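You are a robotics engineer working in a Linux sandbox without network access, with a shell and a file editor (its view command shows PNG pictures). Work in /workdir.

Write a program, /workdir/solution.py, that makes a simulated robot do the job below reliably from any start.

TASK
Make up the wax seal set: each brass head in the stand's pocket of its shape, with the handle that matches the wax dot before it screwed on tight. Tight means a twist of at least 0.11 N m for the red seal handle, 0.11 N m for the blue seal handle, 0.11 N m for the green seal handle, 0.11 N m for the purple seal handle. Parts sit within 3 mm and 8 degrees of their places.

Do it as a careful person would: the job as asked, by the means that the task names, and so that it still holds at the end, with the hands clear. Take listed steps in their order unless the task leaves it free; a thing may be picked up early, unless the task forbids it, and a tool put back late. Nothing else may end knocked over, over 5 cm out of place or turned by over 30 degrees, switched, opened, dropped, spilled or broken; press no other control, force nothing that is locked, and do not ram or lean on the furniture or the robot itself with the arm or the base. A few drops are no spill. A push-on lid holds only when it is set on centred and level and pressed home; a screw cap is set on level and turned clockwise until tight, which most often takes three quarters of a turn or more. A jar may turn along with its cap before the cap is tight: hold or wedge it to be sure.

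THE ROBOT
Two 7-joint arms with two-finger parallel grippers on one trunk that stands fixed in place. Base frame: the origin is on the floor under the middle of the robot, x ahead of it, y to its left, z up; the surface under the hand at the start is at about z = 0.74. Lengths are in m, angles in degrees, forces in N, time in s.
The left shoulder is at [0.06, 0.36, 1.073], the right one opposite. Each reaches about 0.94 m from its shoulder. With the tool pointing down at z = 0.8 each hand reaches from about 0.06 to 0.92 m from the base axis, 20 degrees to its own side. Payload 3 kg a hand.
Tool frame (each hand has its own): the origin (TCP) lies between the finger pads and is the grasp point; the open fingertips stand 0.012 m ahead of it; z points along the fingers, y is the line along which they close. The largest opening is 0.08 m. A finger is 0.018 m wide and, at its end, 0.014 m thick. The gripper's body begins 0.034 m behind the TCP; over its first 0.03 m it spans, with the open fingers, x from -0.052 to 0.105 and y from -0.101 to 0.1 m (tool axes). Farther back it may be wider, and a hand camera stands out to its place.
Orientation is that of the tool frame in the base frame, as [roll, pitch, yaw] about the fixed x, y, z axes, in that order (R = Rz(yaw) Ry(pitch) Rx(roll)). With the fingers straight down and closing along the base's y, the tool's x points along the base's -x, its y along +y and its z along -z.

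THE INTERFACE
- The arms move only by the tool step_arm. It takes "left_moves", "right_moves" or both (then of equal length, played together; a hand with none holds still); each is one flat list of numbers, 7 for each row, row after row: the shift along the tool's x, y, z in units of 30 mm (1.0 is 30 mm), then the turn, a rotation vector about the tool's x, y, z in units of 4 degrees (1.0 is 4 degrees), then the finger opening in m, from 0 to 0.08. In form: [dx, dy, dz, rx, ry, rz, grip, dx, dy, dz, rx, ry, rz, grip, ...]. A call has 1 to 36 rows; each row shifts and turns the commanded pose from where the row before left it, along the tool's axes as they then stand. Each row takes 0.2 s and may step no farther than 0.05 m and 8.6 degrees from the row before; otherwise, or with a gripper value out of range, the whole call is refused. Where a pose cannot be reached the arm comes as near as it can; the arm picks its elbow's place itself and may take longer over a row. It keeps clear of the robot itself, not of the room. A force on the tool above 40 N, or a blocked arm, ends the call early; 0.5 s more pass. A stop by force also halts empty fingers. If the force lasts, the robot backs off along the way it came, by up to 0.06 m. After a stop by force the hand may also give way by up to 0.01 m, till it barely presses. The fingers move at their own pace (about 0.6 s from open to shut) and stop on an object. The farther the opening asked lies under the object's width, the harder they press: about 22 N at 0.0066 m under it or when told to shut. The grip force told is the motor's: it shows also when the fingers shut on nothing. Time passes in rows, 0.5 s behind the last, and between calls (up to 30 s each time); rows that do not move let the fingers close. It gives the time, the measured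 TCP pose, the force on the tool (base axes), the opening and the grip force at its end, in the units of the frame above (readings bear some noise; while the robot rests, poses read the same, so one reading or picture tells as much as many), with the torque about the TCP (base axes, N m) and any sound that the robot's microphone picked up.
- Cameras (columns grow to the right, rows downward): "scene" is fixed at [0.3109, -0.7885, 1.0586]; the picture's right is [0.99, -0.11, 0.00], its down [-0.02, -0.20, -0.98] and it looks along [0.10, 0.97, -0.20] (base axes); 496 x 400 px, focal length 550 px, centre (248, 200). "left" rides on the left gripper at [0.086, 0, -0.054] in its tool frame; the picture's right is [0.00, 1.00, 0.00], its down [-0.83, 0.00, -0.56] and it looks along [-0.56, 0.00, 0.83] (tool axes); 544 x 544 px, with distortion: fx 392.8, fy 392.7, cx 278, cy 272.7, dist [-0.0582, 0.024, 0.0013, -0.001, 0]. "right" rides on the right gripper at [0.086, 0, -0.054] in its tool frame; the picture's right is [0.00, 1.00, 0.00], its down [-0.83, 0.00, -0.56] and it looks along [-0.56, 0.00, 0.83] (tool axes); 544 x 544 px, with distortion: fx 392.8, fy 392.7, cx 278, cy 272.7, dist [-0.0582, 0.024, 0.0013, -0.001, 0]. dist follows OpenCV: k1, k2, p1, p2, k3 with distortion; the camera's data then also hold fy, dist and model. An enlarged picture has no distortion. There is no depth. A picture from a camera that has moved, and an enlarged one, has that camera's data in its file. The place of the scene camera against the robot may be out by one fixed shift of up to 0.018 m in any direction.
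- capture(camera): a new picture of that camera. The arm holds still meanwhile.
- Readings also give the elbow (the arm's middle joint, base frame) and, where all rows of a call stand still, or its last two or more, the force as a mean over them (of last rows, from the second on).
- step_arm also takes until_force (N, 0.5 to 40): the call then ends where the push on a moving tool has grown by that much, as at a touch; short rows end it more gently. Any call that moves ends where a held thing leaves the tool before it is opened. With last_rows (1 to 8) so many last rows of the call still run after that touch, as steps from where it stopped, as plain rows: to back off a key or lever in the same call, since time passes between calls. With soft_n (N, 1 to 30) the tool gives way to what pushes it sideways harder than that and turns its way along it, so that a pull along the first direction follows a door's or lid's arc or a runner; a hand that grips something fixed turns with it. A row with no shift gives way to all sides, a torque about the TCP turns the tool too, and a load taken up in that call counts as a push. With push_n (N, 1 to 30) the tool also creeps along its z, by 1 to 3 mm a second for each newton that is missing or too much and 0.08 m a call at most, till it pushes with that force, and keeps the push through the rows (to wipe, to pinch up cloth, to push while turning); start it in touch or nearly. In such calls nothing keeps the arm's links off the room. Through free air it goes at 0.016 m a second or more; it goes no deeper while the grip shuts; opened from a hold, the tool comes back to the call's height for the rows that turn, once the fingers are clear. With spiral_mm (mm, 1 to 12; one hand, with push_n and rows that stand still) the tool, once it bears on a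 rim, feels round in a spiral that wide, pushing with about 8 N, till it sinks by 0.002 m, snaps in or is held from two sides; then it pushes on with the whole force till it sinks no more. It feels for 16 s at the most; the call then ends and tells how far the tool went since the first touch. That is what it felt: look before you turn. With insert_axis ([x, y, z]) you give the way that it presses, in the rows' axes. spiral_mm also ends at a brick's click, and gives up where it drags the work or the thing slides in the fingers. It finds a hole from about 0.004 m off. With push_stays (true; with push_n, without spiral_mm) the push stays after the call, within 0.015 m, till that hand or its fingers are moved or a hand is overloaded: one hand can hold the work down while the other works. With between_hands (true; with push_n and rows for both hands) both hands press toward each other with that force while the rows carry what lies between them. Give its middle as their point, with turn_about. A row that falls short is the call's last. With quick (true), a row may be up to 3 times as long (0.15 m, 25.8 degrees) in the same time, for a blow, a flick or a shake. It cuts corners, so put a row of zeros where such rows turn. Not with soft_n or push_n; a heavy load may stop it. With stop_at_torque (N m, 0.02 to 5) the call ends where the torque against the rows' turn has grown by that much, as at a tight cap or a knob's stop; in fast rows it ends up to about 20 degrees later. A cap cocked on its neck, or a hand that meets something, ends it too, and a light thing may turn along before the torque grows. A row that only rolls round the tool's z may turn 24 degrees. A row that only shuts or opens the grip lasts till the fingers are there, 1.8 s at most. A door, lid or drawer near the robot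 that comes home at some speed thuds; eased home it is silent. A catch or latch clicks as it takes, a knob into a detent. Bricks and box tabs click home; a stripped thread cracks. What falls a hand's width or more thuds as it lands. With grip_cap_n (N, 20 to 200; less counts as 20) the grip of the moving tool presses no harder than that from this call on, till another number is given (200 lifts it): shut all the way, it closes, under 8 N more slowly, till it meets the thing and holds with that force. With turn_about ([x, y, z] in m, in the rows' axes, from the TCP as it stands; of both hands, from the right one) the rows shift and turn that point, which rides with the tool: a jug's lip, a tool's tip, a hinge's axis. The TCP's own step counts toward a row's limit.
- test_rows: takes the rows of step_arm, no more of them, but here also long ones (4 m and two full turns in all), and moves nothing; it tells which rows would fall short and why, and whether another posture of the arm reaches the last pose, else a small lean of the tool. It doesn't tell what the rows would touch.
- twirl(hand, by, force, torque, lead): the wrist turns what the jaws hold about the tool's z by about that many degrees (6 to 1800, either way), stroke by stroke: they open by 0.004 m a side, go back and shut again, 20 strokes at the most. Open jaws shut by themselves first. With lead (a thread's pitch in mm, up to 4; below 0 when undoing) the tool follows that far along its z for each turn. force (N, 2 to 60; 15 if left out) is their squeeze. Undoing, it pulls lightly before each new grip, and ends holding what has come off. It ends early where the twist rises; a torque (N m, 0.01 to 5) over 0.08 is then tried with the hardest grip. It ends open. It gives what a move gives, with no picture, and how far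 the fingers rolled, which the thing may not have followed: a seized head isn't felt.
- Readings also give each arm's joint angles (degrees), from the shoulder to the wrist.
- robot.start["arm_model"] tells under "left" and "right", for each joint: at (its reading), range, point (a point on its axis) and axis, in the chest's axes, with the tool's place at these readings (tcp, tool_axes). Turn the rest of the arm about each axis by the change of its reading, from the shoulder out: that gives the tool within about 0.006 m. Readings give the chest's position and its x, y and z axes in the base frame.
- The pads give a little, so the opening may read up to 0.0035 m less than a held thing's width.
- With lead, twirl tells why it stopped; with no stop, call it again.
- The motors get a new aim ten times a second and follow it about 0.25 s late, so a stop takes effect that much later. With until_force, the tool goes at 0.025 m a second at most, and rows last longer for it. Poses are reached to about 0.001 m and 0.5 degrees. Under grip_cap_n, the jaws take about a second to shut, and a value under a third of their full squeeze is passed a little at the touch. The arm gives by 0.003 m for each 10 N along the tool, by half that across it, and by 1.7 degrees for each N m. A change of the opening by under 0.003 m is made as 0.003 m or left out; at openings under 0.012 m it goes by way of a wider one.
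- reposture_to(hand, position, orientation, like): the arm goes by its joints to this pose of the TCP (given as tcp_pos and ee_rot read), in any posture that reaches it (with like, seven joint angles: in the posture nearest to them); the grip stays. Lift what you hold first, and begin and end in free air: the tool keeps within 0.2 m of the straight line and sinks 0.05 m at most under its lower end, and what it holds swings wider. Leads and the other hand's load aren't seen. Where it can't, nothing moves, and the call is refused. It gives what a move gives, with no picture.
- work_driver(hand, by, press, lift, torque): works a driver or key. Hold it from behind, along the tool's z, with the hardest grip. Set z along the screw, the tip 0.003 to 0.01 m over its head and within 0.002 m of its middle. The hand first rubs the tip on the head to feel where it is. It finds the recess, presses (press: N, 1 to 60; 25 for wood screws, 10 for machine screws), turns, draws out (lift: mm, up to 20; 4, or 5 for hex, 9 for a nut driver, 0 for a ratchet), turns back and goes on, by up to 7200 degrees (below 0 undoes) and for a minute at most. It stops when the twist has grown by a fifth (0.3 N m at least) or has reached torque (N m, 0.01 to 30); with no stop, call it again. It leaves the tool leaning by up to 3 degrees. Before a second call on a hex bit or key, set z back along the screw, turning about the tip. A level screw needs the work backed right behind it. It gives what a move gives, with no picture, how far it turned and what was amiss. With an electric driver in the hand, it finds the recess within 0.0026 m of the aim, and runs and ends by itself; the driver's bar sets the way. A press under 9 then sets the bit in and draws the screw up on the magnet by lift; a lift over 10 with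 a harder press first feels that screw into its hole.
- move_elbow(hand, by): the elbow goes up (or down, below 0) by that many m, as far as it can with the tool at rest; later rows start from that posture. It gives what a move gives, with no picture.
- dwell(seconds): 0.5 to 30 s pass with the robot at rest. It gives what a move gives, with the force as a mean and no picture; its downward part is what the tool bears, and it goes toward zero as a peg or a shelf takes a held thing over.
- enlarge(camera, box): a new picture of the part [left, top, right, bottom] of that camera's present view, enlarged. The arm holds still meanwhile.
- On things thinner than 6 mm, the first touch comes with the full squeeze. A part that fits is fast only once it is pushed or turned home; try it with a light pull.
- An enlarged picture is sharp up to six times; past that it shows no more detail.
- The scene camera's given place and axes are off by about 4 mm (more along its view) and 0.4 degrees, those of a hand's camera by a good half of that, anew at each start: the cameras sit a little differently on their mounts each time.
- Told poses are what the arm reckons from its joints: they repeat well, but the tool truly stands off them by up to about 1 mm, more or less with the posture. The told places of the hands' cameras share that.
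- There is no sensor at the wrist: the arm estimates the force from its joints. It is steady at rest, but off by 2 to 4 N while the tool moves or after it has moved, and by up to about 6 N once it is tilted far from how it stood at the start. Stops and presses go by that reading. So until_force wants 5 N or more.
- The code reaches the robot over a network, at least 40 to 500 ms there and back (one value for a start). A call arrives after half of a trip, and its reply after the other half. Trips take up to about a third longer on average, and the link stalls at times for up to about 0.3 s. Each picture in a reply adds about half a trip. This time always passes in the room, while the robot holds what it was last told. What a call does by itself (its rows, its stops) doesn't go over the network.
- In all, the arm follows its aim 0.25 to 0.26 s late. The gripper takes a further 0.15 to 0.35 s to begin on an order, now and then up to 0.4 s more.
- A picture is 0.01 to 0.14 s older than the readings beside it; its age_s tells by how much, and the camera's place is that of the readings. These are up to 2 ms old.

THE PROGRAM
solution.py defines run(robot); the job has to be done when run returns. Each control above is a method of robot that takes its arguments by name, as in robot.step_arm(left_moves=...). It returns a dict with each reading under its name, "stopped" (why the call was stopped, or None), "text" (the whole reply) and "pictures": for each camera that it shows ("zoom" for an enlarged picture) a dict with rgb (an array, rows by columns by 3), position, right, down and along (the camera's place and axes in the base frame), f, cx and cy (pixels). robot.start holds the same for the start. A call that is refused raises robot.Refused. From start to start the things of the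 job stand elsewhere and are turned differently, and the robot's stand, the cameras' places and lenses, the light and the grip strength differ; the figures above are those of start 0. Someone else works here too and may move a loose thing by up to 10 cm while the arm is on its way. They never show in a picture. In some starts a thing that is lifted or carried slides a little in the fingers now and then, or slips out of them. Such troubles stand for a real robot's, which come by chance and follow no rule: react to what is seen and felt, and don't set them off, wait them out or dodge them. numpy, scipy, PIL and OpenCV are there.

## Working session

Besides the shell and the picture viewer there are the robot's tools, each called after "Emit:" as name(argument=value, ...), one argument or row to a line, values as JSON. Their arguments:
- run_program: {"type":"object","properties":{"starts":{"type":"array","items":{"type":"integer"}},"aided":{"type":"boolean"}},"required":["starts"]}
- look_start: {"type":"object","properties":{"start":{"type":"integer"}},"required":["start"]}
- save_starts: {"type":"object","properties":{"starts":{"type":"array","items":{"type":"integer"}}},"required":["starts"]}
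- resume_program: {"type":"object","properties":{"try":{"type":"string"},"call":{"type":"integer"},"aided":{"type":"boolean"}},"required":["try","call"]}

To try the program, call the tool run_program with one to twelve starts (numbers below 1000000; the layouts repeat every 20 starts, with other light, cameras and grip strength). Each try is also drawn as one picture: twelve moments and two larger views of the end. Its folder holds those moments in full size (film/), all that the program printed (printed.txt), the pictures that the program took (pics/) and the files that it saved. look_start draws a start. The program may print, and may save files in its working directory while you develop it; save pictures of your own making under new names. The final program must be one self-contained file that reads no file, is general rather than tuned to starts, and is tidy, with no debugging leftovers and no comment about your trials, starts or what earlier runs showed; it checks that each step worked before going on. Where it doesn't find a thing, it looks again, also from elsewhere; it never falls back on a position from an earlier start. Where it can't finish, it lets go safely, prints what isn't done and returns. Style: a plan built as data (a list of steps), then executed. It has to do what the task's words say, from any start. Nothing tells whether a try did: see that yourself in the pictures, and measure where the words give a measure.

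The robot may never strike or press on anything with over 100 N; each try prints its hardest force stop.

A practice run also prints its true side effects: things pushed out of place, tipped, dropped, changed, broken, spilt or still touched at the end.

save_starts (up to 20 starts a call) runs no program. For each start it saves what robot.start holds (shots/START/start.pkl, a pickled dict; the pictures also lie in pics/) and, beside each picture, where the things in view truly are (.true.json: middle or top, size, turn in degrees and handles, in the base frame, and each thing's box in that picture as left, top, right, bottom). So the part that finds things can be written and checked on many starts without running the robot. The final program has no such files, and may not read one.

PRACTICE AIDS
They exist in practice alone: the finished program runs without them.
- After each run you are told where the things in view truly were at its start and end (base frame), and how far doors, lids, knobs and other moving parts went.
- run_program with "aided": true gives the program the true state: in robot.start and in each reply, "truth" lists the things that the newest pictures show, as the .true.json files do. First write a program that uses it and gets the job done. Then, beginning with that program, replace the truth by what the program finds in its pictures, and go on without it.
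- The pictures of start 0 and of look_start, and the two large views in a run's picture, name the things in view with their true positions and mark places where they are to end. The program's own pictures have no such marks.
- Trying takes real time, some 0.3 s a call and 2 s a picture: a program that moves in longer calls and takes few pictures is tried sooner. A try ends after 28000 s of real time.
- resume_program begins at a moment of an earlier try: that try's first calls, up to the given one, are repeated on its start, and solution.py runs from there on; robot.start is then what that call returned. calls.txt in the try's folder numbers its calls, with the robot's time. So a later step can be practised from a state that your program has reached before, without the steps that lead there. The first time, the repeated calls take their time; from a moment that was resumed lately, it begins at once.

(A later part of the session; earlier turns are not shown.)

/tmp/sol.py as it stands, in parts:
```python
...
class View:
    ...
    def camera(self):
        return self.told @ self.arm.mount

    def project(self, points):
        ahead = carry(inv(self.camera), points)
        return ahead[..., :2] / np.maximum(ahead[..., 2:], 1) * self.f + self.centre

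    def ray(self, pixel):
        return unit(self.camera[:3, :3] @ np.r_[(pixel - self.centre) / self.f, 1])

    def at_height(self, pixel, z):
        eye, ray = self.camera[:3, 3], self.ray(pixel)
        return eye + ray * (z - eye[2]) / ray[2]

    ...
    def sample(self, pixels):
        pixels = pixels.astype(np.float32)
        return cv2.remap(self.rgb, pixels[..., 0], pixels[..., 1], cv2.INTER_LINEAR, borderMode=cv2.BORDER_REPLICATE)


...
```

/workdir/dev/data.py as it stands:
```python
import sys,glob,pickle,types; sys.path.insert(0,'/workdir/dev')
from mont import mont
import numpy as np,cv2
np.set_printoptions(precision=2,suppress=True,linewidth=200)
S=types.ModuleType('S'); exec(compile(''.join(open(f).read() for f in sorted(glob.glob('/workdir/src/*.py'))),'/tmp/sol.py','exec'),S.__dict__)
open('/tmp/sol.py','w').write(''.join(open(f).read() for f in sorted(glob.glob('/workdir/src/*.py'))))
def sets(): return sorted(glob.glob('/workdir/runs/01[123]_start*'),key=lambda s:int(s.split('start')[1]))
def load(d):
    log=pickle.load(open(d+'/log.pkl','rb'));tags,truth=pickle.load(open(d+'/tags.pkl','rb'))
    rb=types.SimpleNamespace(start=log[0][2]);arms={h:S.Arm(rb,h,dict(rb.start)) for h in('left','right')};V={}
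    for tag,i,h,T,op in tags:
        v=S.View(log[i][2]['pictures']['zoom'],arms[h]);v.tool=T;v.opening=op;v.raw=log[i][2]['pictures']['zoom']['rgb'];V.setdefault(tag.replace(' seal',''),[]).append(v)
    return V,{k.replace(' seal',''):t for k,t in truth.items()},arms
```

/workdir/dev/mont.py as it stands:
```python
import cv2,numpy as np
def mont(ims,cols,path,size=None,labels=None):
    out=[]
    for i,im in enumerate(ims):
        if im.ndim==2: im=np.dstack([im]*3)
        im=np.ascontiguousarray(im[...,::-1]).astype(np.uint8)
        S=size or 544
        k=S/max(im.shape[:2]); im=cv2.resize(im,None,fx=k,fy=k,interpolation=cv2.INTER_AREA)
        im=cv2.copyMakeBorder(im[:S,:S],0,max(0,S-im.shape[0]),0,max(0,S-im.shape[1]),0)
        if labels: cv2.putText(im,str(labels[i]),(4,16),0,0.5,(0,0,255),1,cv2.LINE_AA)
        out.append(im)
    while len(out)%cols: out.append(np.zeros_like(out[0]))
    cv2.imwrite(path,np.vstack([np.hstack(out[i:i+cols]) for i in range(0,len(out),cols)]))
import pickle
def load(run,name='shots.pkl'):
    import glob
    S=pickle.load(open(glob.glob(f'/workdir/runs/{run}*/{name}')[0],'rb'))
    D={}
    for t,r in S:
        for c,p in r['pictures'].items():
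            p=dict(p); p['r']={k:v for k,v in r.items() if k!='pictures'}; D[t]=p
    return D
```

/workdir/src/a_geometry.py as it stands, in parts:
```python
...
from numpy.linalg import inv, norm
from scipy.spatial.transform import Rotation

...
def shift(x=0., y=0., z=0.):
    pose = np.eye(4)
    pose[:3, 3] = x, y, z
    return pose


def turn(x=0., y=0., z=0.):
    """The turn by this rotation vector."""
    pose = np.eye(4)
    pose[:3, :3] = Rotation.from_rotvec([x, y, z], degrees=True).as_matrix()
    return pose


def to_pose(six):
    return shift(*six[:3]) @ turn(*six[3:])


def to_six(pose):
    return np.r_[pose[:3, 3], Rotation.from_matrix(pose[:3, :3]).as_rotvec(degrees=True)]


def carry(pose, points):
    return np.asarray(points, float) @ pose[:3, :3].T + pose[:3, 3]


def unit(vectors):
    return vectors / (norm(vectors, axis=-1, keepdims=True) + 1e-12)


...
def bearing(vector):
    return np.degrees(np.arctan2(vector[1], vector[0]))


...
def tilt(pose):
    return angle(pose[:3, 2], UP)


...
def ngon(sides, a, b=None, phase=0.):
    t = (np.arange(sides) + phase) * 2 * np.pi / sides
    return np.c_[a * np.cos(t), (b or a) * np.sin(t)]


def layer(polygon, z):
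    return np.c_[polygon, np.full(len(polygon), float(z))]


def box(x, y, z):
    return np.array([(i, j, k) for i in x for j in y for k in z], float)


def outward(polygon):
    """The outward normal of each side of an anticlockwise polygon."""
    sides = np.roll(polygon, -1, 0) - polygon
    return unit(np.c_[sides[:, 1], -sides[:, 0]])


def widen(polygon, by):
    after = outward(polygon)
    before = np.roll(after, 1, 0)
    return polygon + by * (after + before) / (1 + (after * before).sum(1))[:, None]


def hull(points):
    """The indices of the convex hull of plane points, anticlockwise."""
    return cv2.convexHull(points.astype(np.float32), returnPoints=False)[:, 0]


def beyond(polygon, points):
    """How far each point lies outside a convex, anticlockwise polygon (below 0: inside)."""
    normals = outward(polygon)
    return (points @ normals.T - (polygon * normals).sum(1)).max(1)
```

View /workdir/v/a.png

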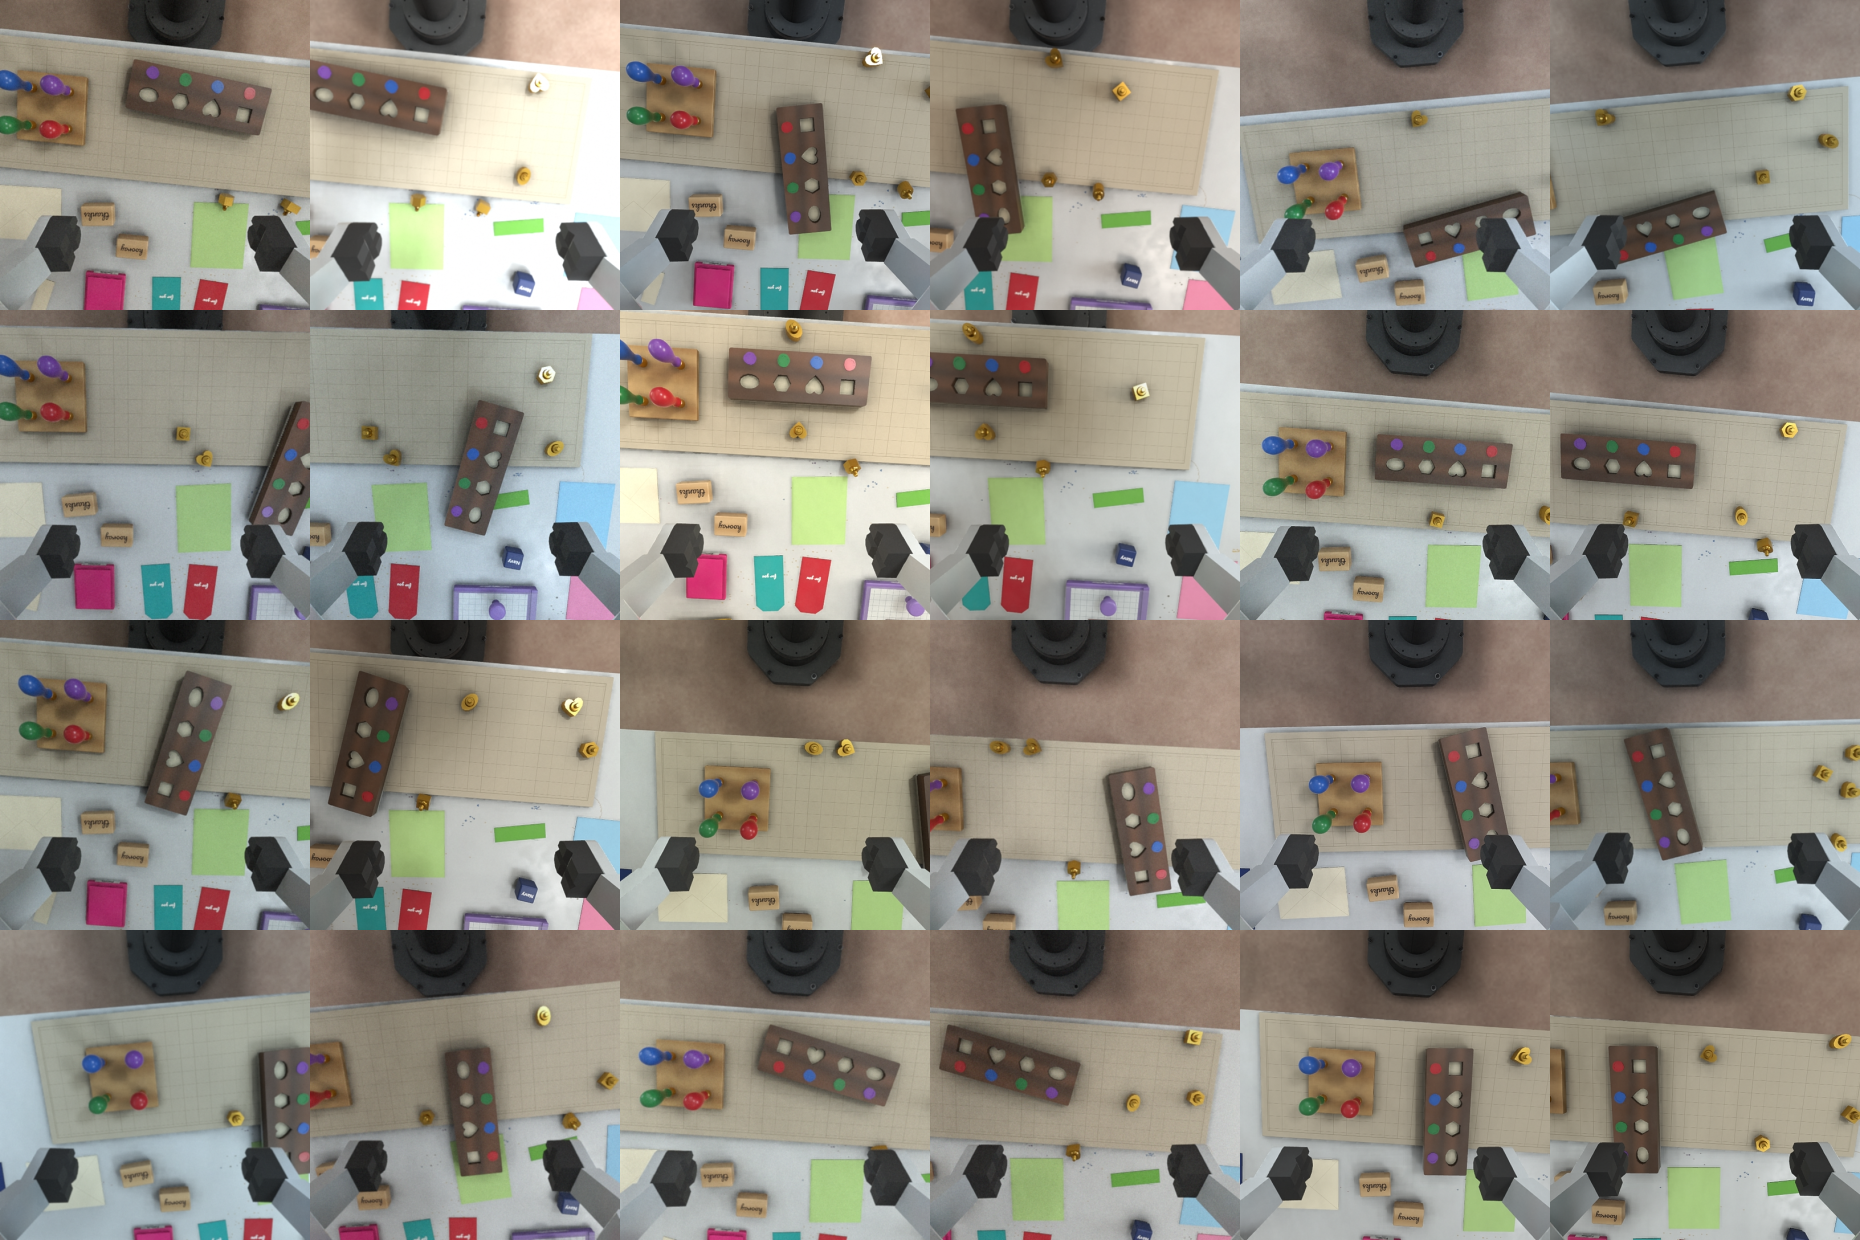

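```bash
cd /workdir && sed -i 's/^from scipy.spatial.transform import Rotation/from scipy.spatial import ConvexHull\nfrom scipy.spatial.transform import Rotation/' src/a_geometry.py && cat > src/b_things.py <<'E'

# ---------------------------------------------------------------- what the things look like

def log_ratio(a, b):
    return np.log((a + 8) / (b + 8))


def brassy(rgb):
    red, green, blue = np.moveaxis(rgb, -1, 0)
    return log_ratio(np.minimum(red, 1.3 * green), blue) - 3 * np.maximum(log_ratio(green, red), 0)


def dark(rgb):
    return -np.log(rgb[..., 1] + 10)


def tint(rgb, colour):
    """How strongly pixels show one of the four colours of the wax and the handles (above 0: they do)."""
    red, green, blue = np.moveaxis(rgb, -1, 0)
    return {'red': lambda: np.minimum(log_ratio(red, np.maximum(green, blue)), 2.5 * log_ratio(blue, 0.7 * green)),
            'blue': lambda: np.minimum(log_ratio(blue, green), 2 * log_ratio(green, 0.95 * red)),
            'green': lambda: np.minimum(log_ratio(green, red), 2 * log_ratio(green, blue)),
            'purple': lambda: np.minimum(log_ratio(blue, red) * 2, log_ratio(red, green) * 2)}[colour]()


class Solid:
    """A body made of convex parts. Each part has a mark: a function of colour that is higher on it than beside it."""

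    def __init__(self, parts, marks=None):
        self.parts, self.marks = parts, marks
        self.points = np.vstack(parts)
        self.bounds = np.array([self.points.min(0), self.points.max(0)])
        self.faces = [np.unique(ConvexHull(part).equations.round(3), axis=0) for part in parts]

    def outline(self, view, pose):
        """Points on the outline (own frame), their outward directions in the picture, and their marks."""
        step = max(3, view.scale(pose[:3, 3]))
        pixels = [view.project(carry(pose, part)) for part in self.parts]
        rims = [hull(part) for part in pixels]
        pieces = []
        for i, rim in enumerate(rims):
            points, at, normals = trace(self.parts[i][rim], pixels[i][rim], step)
            free = np.ones(len(at), bool)
            for j in set(range(len(rims))) - {i}:
                free &= beyond(pixels[j][rims[j]], at + 2 * normals) > 0
            pieces.append((points[free], normals[free], self.marks[i]))
        return pieces

    def hides(self, eye, points, margin):
        """Which points the body covers from the eye (all in its own frame)."""
        hidden = np.zeros(len(points), bool)
        for faces in self.faces:
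            near = faces[:, :3] @ eye + faces[:, 3] - margin
            far = points @ faces[:, :3].T + faces[:, 3] - margin
            crossing = near / np.where(near == far, 1e-9, near - far)
            enters = np.where(near > 0, np.where(far < 0, crossing, 2), 0).max(1)
            leaves = np.where((near <= 0) & (far > 0), crossing, 1).min(1)
            hidden |= enters < leaves
        return hidden


def trace(points, pixels, step):
    """Evenly spaced points round a polygon that is given in space and in the picture, with its normals there."""
    lengths = norm(np.roll(pixels, -1, 0) - pixels, axis=1)
    starts = np.r_[0, np.cumsum(lengths)]
    along = np.arange(step / 2, starts[-1], max(step, starts[-1] / 400))
    side = np.searchsorted(starts, along) - 1
    t = ((along - starts[side]) / lengths[side])[:, None]
    points, at = (a[side] * (1 - t) + np.roll(a, -1, 0)[side] * t for a in (points, pixels))
    return points, at, outward(pixels)[side]


def lathe(profile):
    return np.vstack([layer(ngon(24, radius), z) for radius, z in profile])


def slab(polygon, bottom, top):
    return np.r_[layer(polygon, bottom), layer(polygon, top)]


HALF_HEART = np.array([(0, -15.54), (8.57, -7.41), (14.28, 0.32), (15.49, 6.52), (12.71, 12.1), (7.73, 13.95),
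                       (3.08, 12.39), (0, 9.04)])
SHAPES = {'square': ngon(4, 16.26, phase=0.5), 'heart': np.r_[HALF_HEART, HALF_HEART[-2:0:-1] * [-1, 1]],
          'hexagon': ngon(6, 14.5), 'oval': ngon(14, 16.5, 11.23)}
SYMMETRY = {'square': 4, 'heart': 1, 'hexagon': 6, 'oval': 2}
COLOURS = ('red', 'blue', 'green', 'purple')
HANDLE_PROFILE = [(8, 0), (8, 13), (7.6, 14), (8.5, 17), (6.2, 21.7), (6.1, 26.7), (7.3, 33), (9.8, 43.2), (13, 53.7),
                  (13.8, 61.4), (13.8, 68.3), (11, 75), (5.9, 78.7), (1, 79)]
TABLE, MAT, HOLDER = 740., 749., 761.                 # heights of their tops
MAT_SIZE, STAND_SIZE = np.array([780., 235.]), np.array([235., 80., 26.])
POCKET_DEPTH, COLLAR_TOP, STUD_TOP, PITCH = 7., 21., 30., 1.25
POCKETS = {shape: shift(55 * (i - 1.5), 11, -POCKET_DEPTH) for i, shape in enumerate(SHAPES)}
DOTS = {shape: np.array([pocket[0, 3], -23, 1]) for shape, pocket in POCKETS.items()}


def head_solid(shape):
    """A seal head, from the middle of its face up to the tip of its stud."""
    halves = [HALF_HEART, HALF_HEART * [-1, 1]] if shape == 'heart' else [SHAPES[shape]]
    parts = [slab(half, 0, 16) for half in halves]
    parts += [lathe([(7.35, 16), (6.95, COLLAR_TOP)]), lathe([(3.95, COLLAR_TOP), (3.95, 28), (2.9, STUD_TOP)])]
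    return Solid(parts, [brassy] * len(parts))


def handle_solid(colour):
    """A handle, from the foot of its brass ferrule up."""
    parts = [lathe(HANDLE_PROFILE[a:b + 1]) for a, b in ((0, 1), (2, 4), (4, 5), (5, 6), (6, 7), (7, 13))]
    return Solid(parts, [brassy] + [lambda rgb: tint(rgb, colour)] * 5)


class StandSolid(Solid):
    """The stand, from the middle of its top. The pale floors of its pockets count as part of its outline."""

    def __init__(self):
        arc = 4 * ngon(12, 1)[:4]
        corner = STAND_SIZE[:2] / 2 - 4 + arc
        rim = np.vstack([corner, corner[::-1] * [-1, 1], -corner, corner[::-1] * [1, -1]])
        super().__init__([slab(rim, -STAND_SIZE[2], 0)], [dark])

    def outline(self, view, pose):
        pieces = [(points[::2], normals[::2], mark) for points, normals, mark in super().outline(view, pose)]
        for shape, polygon in SHAPES.items():
            rims = [carry(POCKETS[shape], rim) for rim in (layer(widen(polygon, 0.62), POCKET_DEPTH), layer(polygon, 0.4))]
            pixels = [view.project(carry(pose, rim)) for rim in rims]
            for i in (0, 1):
                points, at, normals = trace(rims[i], pixels[i], max(3, view.scale(pose[:3, 3])))
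                other = pixels[1 - i].astype(np.float32)
                seen = np.array([cv2.pointPolygonTest(other, tuple(p), False) > 0 for p in at], bool)
                pieces.append((points[seen], normals[seen], dark))
        return pieces


def finger_boxes(opening):
    """The fingers as boxes (lowest and highest corner) in the tool frame."""
    steps = ((9, 14.5, -8, 12), (10.5, 21, -16, -8), (10.5, 27, -34, -16))
    return [np.sort([(-x, side * opening / 2, back), (x, side * (opening / 2 + y), front)], axis=0)
            for side in (-1, 1) for x, y, back, front in steps]


BODY_BOXES = [np.array(corners, float) for corners in (((-52, -101, -110), (40, 101, -34)),
                                                       ((40, -50, -110), (125, 50, -34)),
                                                       ((-70, -70, -330), (70, 70, -110)))]


class Thing:
    """Something on the table. Its pose is None while it is not known."""

    def __init__(self, name, solid, pose=None):
        self.name, self.solid, self.pose = name, solid, pose

    @property
    def middle(self):
        return carry(self.pose, self.solid.bounds.mean(0))

E
cat > src/d_vision.py <<'E'

# ---------------------------------------------------------------- measuring things in pictures

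def unhidden(view, points, others):
    """Which points lie in the picture and are covered neither by the fingers nor by the other things."""
    pixels = view.project(points)
    seen = ((pixels > 4) & (pixels < view.size - 5)).all(1)
    fingers = Thing('fingers', Solid([box(*corners.T) for corners in finger_boxes(view.opening)]), view.tool)
    for thing in (fingers, *others):
        back = inv(thing.pose)
        seen[seen] = ~thing.solid.hides(carry(back, view.camera[:3, 3]), carry(back, points[seen]), 1.2)
    return seen


def visible_outline(solid, view, pose, others):
    pieces = solid.outline(view, pose)
    points, normals = (np.vstack([piece[i] for piece in pieces]) for i in (0, 1))
    marks = np.array([mark for own, _, mark in pieces for _ in own])
    seen = unhidden(view, carry(pose, points), others)
    return points[seen], normals[seen], marks[seen]


def marked(colours, marks):
    values = np.zeros(colours.shape[:-1], np.float32)
    for mark in set(marks):
        values[marks == mark] = mark(colours[marks == mark])
    return values


def slide_outline(view, pixels, normals, marks, reach, scale):
    """Shifts an outline as a whole to where it fits best. Returns each point's way along its normal."""
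    steps = np.linspace(-reach, reach, 2 * int(reach / scale / 1.5) + 3)
    shifts = np.stack(np.meshgrid(steps, steps), -1).reshape(-1, 2)
    inner, outer = (marked(view.sample((pixels + side * 1.5 * scale * normals)[:, None] + shifts), marks)
                    for side in (-1, 1))
    score = np.clip(inner - outer, -0.4, 0.4).mean(0) - 0.02 * norm(shifts, axis=1) / reach
    return normals @ shifts[score.argmax()], np.ones(len(pixels), bool)


def find_edges(view, pixels, normals, marks, reach):
    """For each point of an outline, the way along its normal to the best edge, and whether there is one."""
    reach = max(int(reach), 3)
    ways = np.arange(-reach - 3, reach + 4)
    colours = view.sample(pixels[:, None] + ways[:, None] * normals[:, None])
    values = marked(colours, marks)
    logs = np.log(colours + 25)
    slope = (norm(colours[:, 2:] - colours[:, :-2], axis=2) / (colours[:, 1:-1].mean(2) + 40)
             + norm(logs[:, 2:] - logs[:, :-2], axis=2))[:, 2:-2]
    ways = ways[3:-3]
    merit = slope * (0.15 + np.clip((values[:, :-6] - values[:, 6:]) / 0.3, 0, 1)) * np.exp(-0.5 * (ways / reach) ** 2)
    peaks = (slope[:, 1:-1] >= slope[:, :-2]) & (slope[:, 1:-1] >= slope[:, 2:])
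    best, rows = (merit[:, 1:-1] * peaks).argmax(1) + 1, np.arange(len(pixels))
    before, peak, after = (slope[rows, best + i] for i in (-1, 0, 1))
    between = np.clip(0.5 * (before - after) / np.minimum(before - 2 * peak + after, -1e-6), -0.5, 0.5)
    return ways[best] + between, (peak > 0.1) & peaks[rows, best - 1]


def fit(solid, views, guess, spread, others=(), slide=0., calibrate=False):
    """Lays a body's outline on the edges in the views, held to the guess by the spread (mm and degrees, own axes).

    With calibrate, the camera's mount is fitted too. Returns the pose and the share of the outline that was found.
    """
    pose, arm, share = guess, views[0].arm, 0.
    mount_spread = (3, 3, 6, 0.3, 0.3, 0.3) if calibrate else (1e-3,) * 6
    stiffness = 1 / np.r_[spread, mount_spread, (0.25, 0.25, 0.25, 0.08) * len(views)] ** 2
    for stage, reach in enumerate([slide] * (slide > 0) + [3.5, 2.5, 1.5, 1., 1.]):
        blocks, gaps, found, grain = [], [], [], []
        for i, view in enumerate(views):
            points, normals, marks = visible_outline(solid, view, pose, others)
            if len(points) < 15:
                continue
            to_camera = inv(view.camera) @ pose
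            ahead, pixels = carry(to_camera, points), view.project(carry(pose, points))
            scales = view.f / ahead[:, 2]
            if slide and stage == 0:
                ways, there = slide_outline(view, pixels, normals, marks, reach * scales.mean(), scales.mean())
            else:
                ways, there = find_edges(view, pixels, normals, marks, reach * scales.mean())
            push = np.c_[normals, -(normals * ahead[:, :2]).sum(1) / ahead[:, 2]]
            own = push @ to_camera[:3, :3]
            block = np.zeros((len(points), len(stiffness)))
            block[:, :12] = np.c_[own, np.radians(np.cross(points, own)), -push, -np.radians(np.cross(ahead, push))]
            block[:, 12 + 4 * i:16 + 4 * i] = np.c_[push, np.ones(len(push))]
            blocks.append(block), gaps.append(ways / scales), found.append(there), grain.append(1 / scales)
        if not blocks:
            return guess, 0.
        slopes, gaps, found, grain = (np.concatenate(a) for a in (blocks, gaps, found, grain))
        strayed = np.r_[to_six(inv(guess) @ pose), to_six(arm.mount) * calibrate, np.zeros(4 * len(views))]
        rest, noise = gaps, np.maximum(0.15 * reach, 0.4 * grain)
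        for width in (4, 2, 1, 1):
            weights = found / (1 + (rest / noise / width) ** 2) / noise ** 2
            change = np.linalg.solve(slopes.T @ (slopes * weights[:, None]) + np.diag(stiffness),
                                     slopes.T @ (weights * gaps) - stiffness * strayed)
            rest = gaps - slopes @ change
        pose = pose @ to_pose(change[:6])
        if calibrate:
            arm.mount = arm.mount @ to_pose(change[6:12])
        share = np.mean(found & (abs(rest) < np.maximum(0.35, 1.2 * grain)))
    return pose, share


def mask_of(view, kind):
    """The pixels that show brass, or the given colour."""
    mask = brassy(view.rgb) > 0.8 if kind == 'brass' else tint(view.rgb, kind) > 0.3
    return mask.astype(np.uint8)


def blobs(view, kind, z, others=()):
    """The patches of a kind, apart from the other things, as (point at height z, area in mm², pixels)."""
    mask, scale = mask_of(view, kind), view.f / abs(view.camera[2, 3] - z)
    for thing in others:
        for part in thing.solid.parts:
            pixels = view.project(carry(thing.pose, part)).clip(-5000, 5000)
            rim = [pixels[hull(pixels)].round().astype(np.int32)]
            cv2.fillPoly(mask, rim, 0)
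            cv2.polylines(mask, rim, True, 0, max(int(3 * scale), 5))
    mask = cv2.morphologyEx(mask, cv2.MORPH_OPEN, np.ones((2 + int(scale / 3),) * 2, np.uint8), anchor=(-1, -1))
    joined = cv2.dilate(mask, np.ones((1 + 2 * int(1 + scale),) * 2, np.uint8))
    count, labels = cv2.connectedComponents(joined)
    patches = []
    for label in range(1, count):
        pixels = np.argwhere((labels == label) & (mask > 0))[:, ::-1].astype(float)
        if len(pixels) > 20 and view.ray(pixels.mean(0))[2] < -0.3:
            point = view.at_height(pixels.mean(0), z)
            patches.append((point, cv2.contourArea(pixels[hull(pixels)].astype(np.float32)) / view.scale(point) ** 2, pixels))
    return patches


def attitudes(spacing, spins):
    """Rotations that tilt the z axis every way but upside down, each with these spins about it."""
    tilts = [(slope * np.cos(t), slope * np.sin(t), 0) for slope in np.arange(0, 135, spacing)
             for t in np.linspace(0, 2 * np.pi, int(360 * np.sin(np.radians(slope)) / spacing) + 1, endpoint=False)]
    tilts = Rotation.from_rotvec(tilts, degrees=True).as_matrix()
    return np.concatenate([tilts @ turn(z=spin)[:3, :3] for spin in spins])


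def guesses(points, symmetry, views, patches, count=4):
    """Poses, unlike each other, in which a body with these corners would cast the patches in the views."""
    planes = []
    for view, pixels in zip(views, patches):
        for direction in ngon(24, 1):
            touch = pixels[(pixels @ direction).argmax()]
            normal = unit(view.camera[:3, :3] @ np.r_[direction, -direction @ (touch - view.centre) / view.f])
            planes.append(np.r_[normal, normal @ view.camera[:3, 3]])
    normals, offsets = np.hsplit(np.array(planes), [3])
    rotations = attitudes(10, np.arange(0, 360 / symmetry, 10)) if symmetry else attitudes(6, [0])
    corners = points[ConvexHull(points).vertices].T.astype(np.float32)
    room = offsets.T - np.array([((normal @ rotations).astype(np.float32) @ corners).max(1) for normal in normals]).T
    places = room @ np.linalg.pinv(normals).T
    poses = []
    for i in np.argsort(abs(room - places @ normals.T).mean(1))[:300]:
        pose = shift(*places[i])
        pose[:3, :3] = rotations[i]
        if len(poses) < count and all(norm(to_six(inv(other) @ pose)[3:]) > 25 for other in poses):
            poses.append(pose)
    return poses


# ---------------------------------------------------------------- the table from above

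CELL = 3.
GRID = np.stack(np.meshgrid(np.arange(200, 1000, CELL), np.arange(-650, 700, CELL), indexing='ij'), -1)


def from_above(view, z):
    """A view's colours on the grid at this height, and where it shows them."""
    points = layer(GRID.reshape(-1, 2), z)
    seen = unhidden(view, points, ()).reshape(GRID.shape[:2])
    seen = cv2.erode(seen.astype(np.uint8), np.ones((5, 5), np.uint8)) > 0
    return view.sample(view.project(points).reshape(GRID.shape)), seen


def place_pattern(maps, pattern, radius, yaws, z):
    """The pose at which a pattern (weights for each map at x, y of its own) matches the maps best."""
    half = int(radius / CELL)
    around = np.stack(np.meshgrid(*[np.arange(-half, half + 1) * CELL] * 2, indexing='ij'), -1)
    best = -np.inf, None
    for yaw in yaws:
        weights = pattern(*np.moveaxis(around @ turn(z=yaw)[:2, :2], -1, 0))
        score = sum(cv2.filter2D(m.astype(np.float32), -1, w.astype(np.float32), borderType=cv2.BORDER_CONSTANT)
                    for m, w in zip(maps, weights))
        if score.max() > best[0]:
            best = score.max(), shift(*GRID.reshape(-1, 2)[score.argmax()], z) @ turn(z=yaw)
    return best[1]


def find_mat(views):
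    """The mat is a little warmer in colour than the table round it."""
    total = count = 0
    for view in views:
        colours, seen = from_above(view, MAT)
        warmth = log_ratio(colours[..., 0], colours[..., 2])
        seen &= (abs(warmth - np.median(warmth[seen])) < 0.25) & (abs(log_ratio(colours[..., 0], colours[..., 1])) < 0.16)
        near = [cv2.blur(a.astype(np.float32), (17, 17)) for a in (warmth * seen, seen)]
        total, count = total + seen * np.clip(warmth - near[0] / (near[1] + 1e-6), -0.05, 0.05), count + seen

    def pattern(x, y):
        outside = np.maximum(abs(x) - MAT_SIZE[0] / 2, abs(y) - MAT_SIZE[1] / 2)
        return [-np.sign(outside) * (abs(outside) < 12)]

    maps = [total / np.maximum(count, 1)]
    rough = place_pattern(maps, pattern, 430, np.arange(60, 121, 2), MAT)
    return place_pattern(maps, pattern, 430, bearing(rough[:3, 0]) + np.arange(-1.5, 2, 0.5), MAT)


def find_stand(views):
    """The stand is a dark brown bar with a row of pockets and a row of coloured dots."""
    top = MAT + STAND_SIZE[2]
    total = count = 0
    for view in views:
        colours, seen = from_above(view, top)
        wax = np.clip(np.max([tint(colours, colour) for colour in COLOURS], axis=0) / 0.3 - 0.5, 0, 1)
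        wood = np.clip((0.85 - colours[..., 1] / np.percentile(colours[seen, 1], 70)) / 0.25, 0, 1)
        wood *= (1 - wax) * (brassy(colours) < 0.7) * (colours[..., 0] > 0.95 * colours[..., 2])
        total, count = total + seen * np.array([wood, wax]), count + seen

    def pattern(x, y):
        outside = np.maximum(abs(x) - STAND_SIZE[0] / 2, abs(y) - STAND_SIZE[1] / 2)
        pockets = np.min([np.hypot(x - p[0, 3], y - p[1, 3]) for p in POCKETS.values()], axis=0)
        dots = np.min([np.hypot(x - d[0], y - d[1]) for d in DOTS.values()], axis=0)
        wood, rim = (outside < 0) & (pockets > 15) & (dots > 11), (outside > 0) & (outside < 25)
        holes = (pockets < 10) | (dots < 9)
        return [wood / wood.sum() - 0.6 * rim / rim.sum() - 0.4 * holes / holes.sum(),
                0.5 * ((dots < 9) / (dots < 9).sum() - wood / wood.sum())]

    maps = total / np.maximum(count, 1)
    rough = place_pattern(maps, pattern, 160, np.arange(0, 360, 5), top)
    return place_pattern(maps, pattern, 160, bearing(rough[:3, 0]) + np.arange(-4, 5), top)

E
cat > dev/t1.py <<'E'
from data import *
import time
for d in sets():
    V,T,A=load(d);t0=time.time()
    M=S.find_mat(V['survey']);t1=time.time();P=S.find_stand(V['survey']);t2=time.time()
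    def err(P,t,m=360):
        return np.r_[P[:2,3]-np.array(t['centre'][:2])*1e3,(S.bearing(P[:3,0])-t['yaw']+m/2)%m-m/2]
    print(d[-2:],'mat',err(M,T['beige project mat'],180),'stand',err(P,T['wax stand']),'%.1f %.1f'%(t1-t0,t2-t1))
    for h,a in A.items():
        vs=[v for v in V['stand'] if v.arm is a];t0=time.time()
        Q,s=S.fit(S.StandSolid(),vs,P,(6,6,.7,4,4,4),slide=12,calibrate=True)
        print('    ',h,len(vs),'%.2f'%s,err(Q,T['wax stand']),'z %.2f tilt %.2f'%(Q[2,3],S.tilt(Q)),'mount',S.to_six(a.mount),'%.1f'%(time.time()-t0))
E
cd dev && python3 t1.py
```

```text
t0 mat [0. 3. 0.] stand [-2.  2.  1.] 0.9 1.4
     left 4 0.90 [ 0.52 -0.31  0.01] z 775.12 tilt 0.29 mount [-0.    1.8   5.34  0.22 -0.22  0.41] 0.2
     right 4 0.86 [ 0.45 -0.19  0.47] z 774.96 tilt 0.16 mount [-3.96  2.    2.   -0.04 -0.03 -0.16] 0.2
t1 mat [0.  0.  0.5] stand [-4. -1.  1.] 0.7 1.4
     left 4 0.91 [ 0.33  0.34 -0.15] z 774.80 tilt 0.05 mount [-1.58  0.83 -1.68  0.11  0.11 -0.01] 0.2
     right 4 0.91 [ 0.67  0.48 -0.34] z 774.53 tilt 0.02 mount [ 0.33  3.14 -3.99 -0.02 -0.29  0.1 ] 0.2
22 mat [-2.   1.   0.5] stand [-3.  2.  0.] 0.7 1.4
     left 3 0.86 [-0.09  0.37  0.14] z 774.75 tilt 0.09 mount [-0.35  2.42 -1.26  0.2  -0.06 -0.08] 0.1
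     right 3 0.96 [-0.01  0.35  0.77] z 775.09 tilt 0.54 mount [-1.21  0.17 -1.89  0.08  0.32 -0.48] 0.1
24 mat [-1.   0.   0.5] stand [-3.  0. -1.] 0.7 1.4
     left 4 0.95 [ 1.1  -0.66 -0.31] z 774.42 tilt 3.91 mount [-1.39  3.59 -1.2   0.18  0.14 -0.23] 0.2
     right 3 0.94 [ 0.98 -0.01 -0.37] z 774.88 tilt 3.93 mount [-1.75  1.14 -2.46 -0.05 -0.04  0.03] 0.1
25 mat [ 2.   2.  -0.5] stand [-2.  4. -1.] 0.9 1.4
     left 4 0.90 [ 0.06  0.42 -0.08] z 775.04 tilt 0.09 mount [-0.3   1.19 -5.34  0.13 -0.03 -0.08] 0.1
     right 4 0.88 [ 0.47 -0.09 -0.03] z 774.97 tilt 0.06 mount [-4.29  2.76 -0.95  0.2  -0.02 -0.29] 0.1
26 mat [0.  3.  0.5] stand [-4.  4.  1.] 0.7 1.4
     left 4 0.93 [-0.29 -0.26 -0.18] z 775.17 tilt 0.26 mount [ 0.08  3.41 -1.09  0.17 -0.53  0.55] 0.2
     right 4 0.93 [-0.3  -0.1   1.21] z 774.73 tilt 0.02 mount [-2.83  2.42  0.2   0.21  0.15 -0.38] 0.2
29 mat [-2.   1.   0.5] stand [0. 3. 1.] 0.7 1.2
     left 4 0.92 [ 0.03 -0.11  0.54] z 774.95 tilt 0.20 mount [-2.27  1.15  3.71  0.17  0.2  -0.34] 0.2
     right 4 0.93 [-0.26 -0.26 -0.25] z 774.87 tilt 0.15 mount [-1.9   1.4  -0.6   0.08 -0.41  0.54] 0.2
31 mat [ 2.   1.  -0.5] stand [-1.  1.  0.] 0.7 1.3
     left 4 0.89 [-0.14 -0.9   0.79] z 774.94 tilt 0.10 mount [-0.33  1.36  4.05 -0.22 -0.06 -0.27] 0.2
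     right 1 0.94 [ 0.92 -1.2   0.24] z 774.98 tilt 0.17 mount [-0.73  0.03 -1.59 -0.   -0.03  0.  ] 0.0
33 mat [1. 3. 0.] stand [-2.  1.  1.] 0.7 1.3
     left 4 0.90 [-0.02  0.08  0.22] z 774.67 tilt 0.17 mount [-2.02  1.02 -6.61  0.03  0.02 -0.19] 0.2
     right 4 0.92 [0.1  0.   0.17] z 774.73 tilt 0.14 mount [-1.48  2.25 -1.2   0.25 -0.18 -0.1 ] 0.2
35 mat [2. 0. 0.] stand [ 0.  3. -0.] 0.7 1.3
     left 4 0.90 [ 0.65  0.08 -0.04] z 774.40 tilt 0.15 mount [ 0.41  3.04 -5.35  0.23 -0.04 -0.04] 0.1
     right 3 0.91 [-0.08  0.93 -0.57] z 774.89 tilt 0.18 mount [-1.46  1.1  -0.15  0.31 -0.03  0.46] 0.1
37 mat [-2.  1.  0.] stand [1. 1. 0.] 0.7 1.3
     left 4 0.96 [ 0.13  0.71 -0.76] z 774.10 tilt 0.19 mount [ 0.25  2.86 -2.59  0.32 -0.05  0.53] 0.2
     right 4 0.88 [-0.65  0.83 -0.32] z 773.99 tilt 0.19 mount [-1.89  0.57  2.53  0.01  0.08  0.04] 0.2
38 mat [ 0.  -2.   1.5] stand [ 0. -3.  0.] 0.7 1.3
     left 4 0.91 [-0.65  0.47 -0.21] z 774.82 tilt 0.09 mount [-2.12  3.02 -1.51  0.1   0.35 -0.18] 0.2
     right 4 0.93 [ 0.01  0.07 -0.86] z 774.53 tilt 0.13 mount [ 2.1   0.8  -1.15  0.2  -0.22  0.22] 0.2
```

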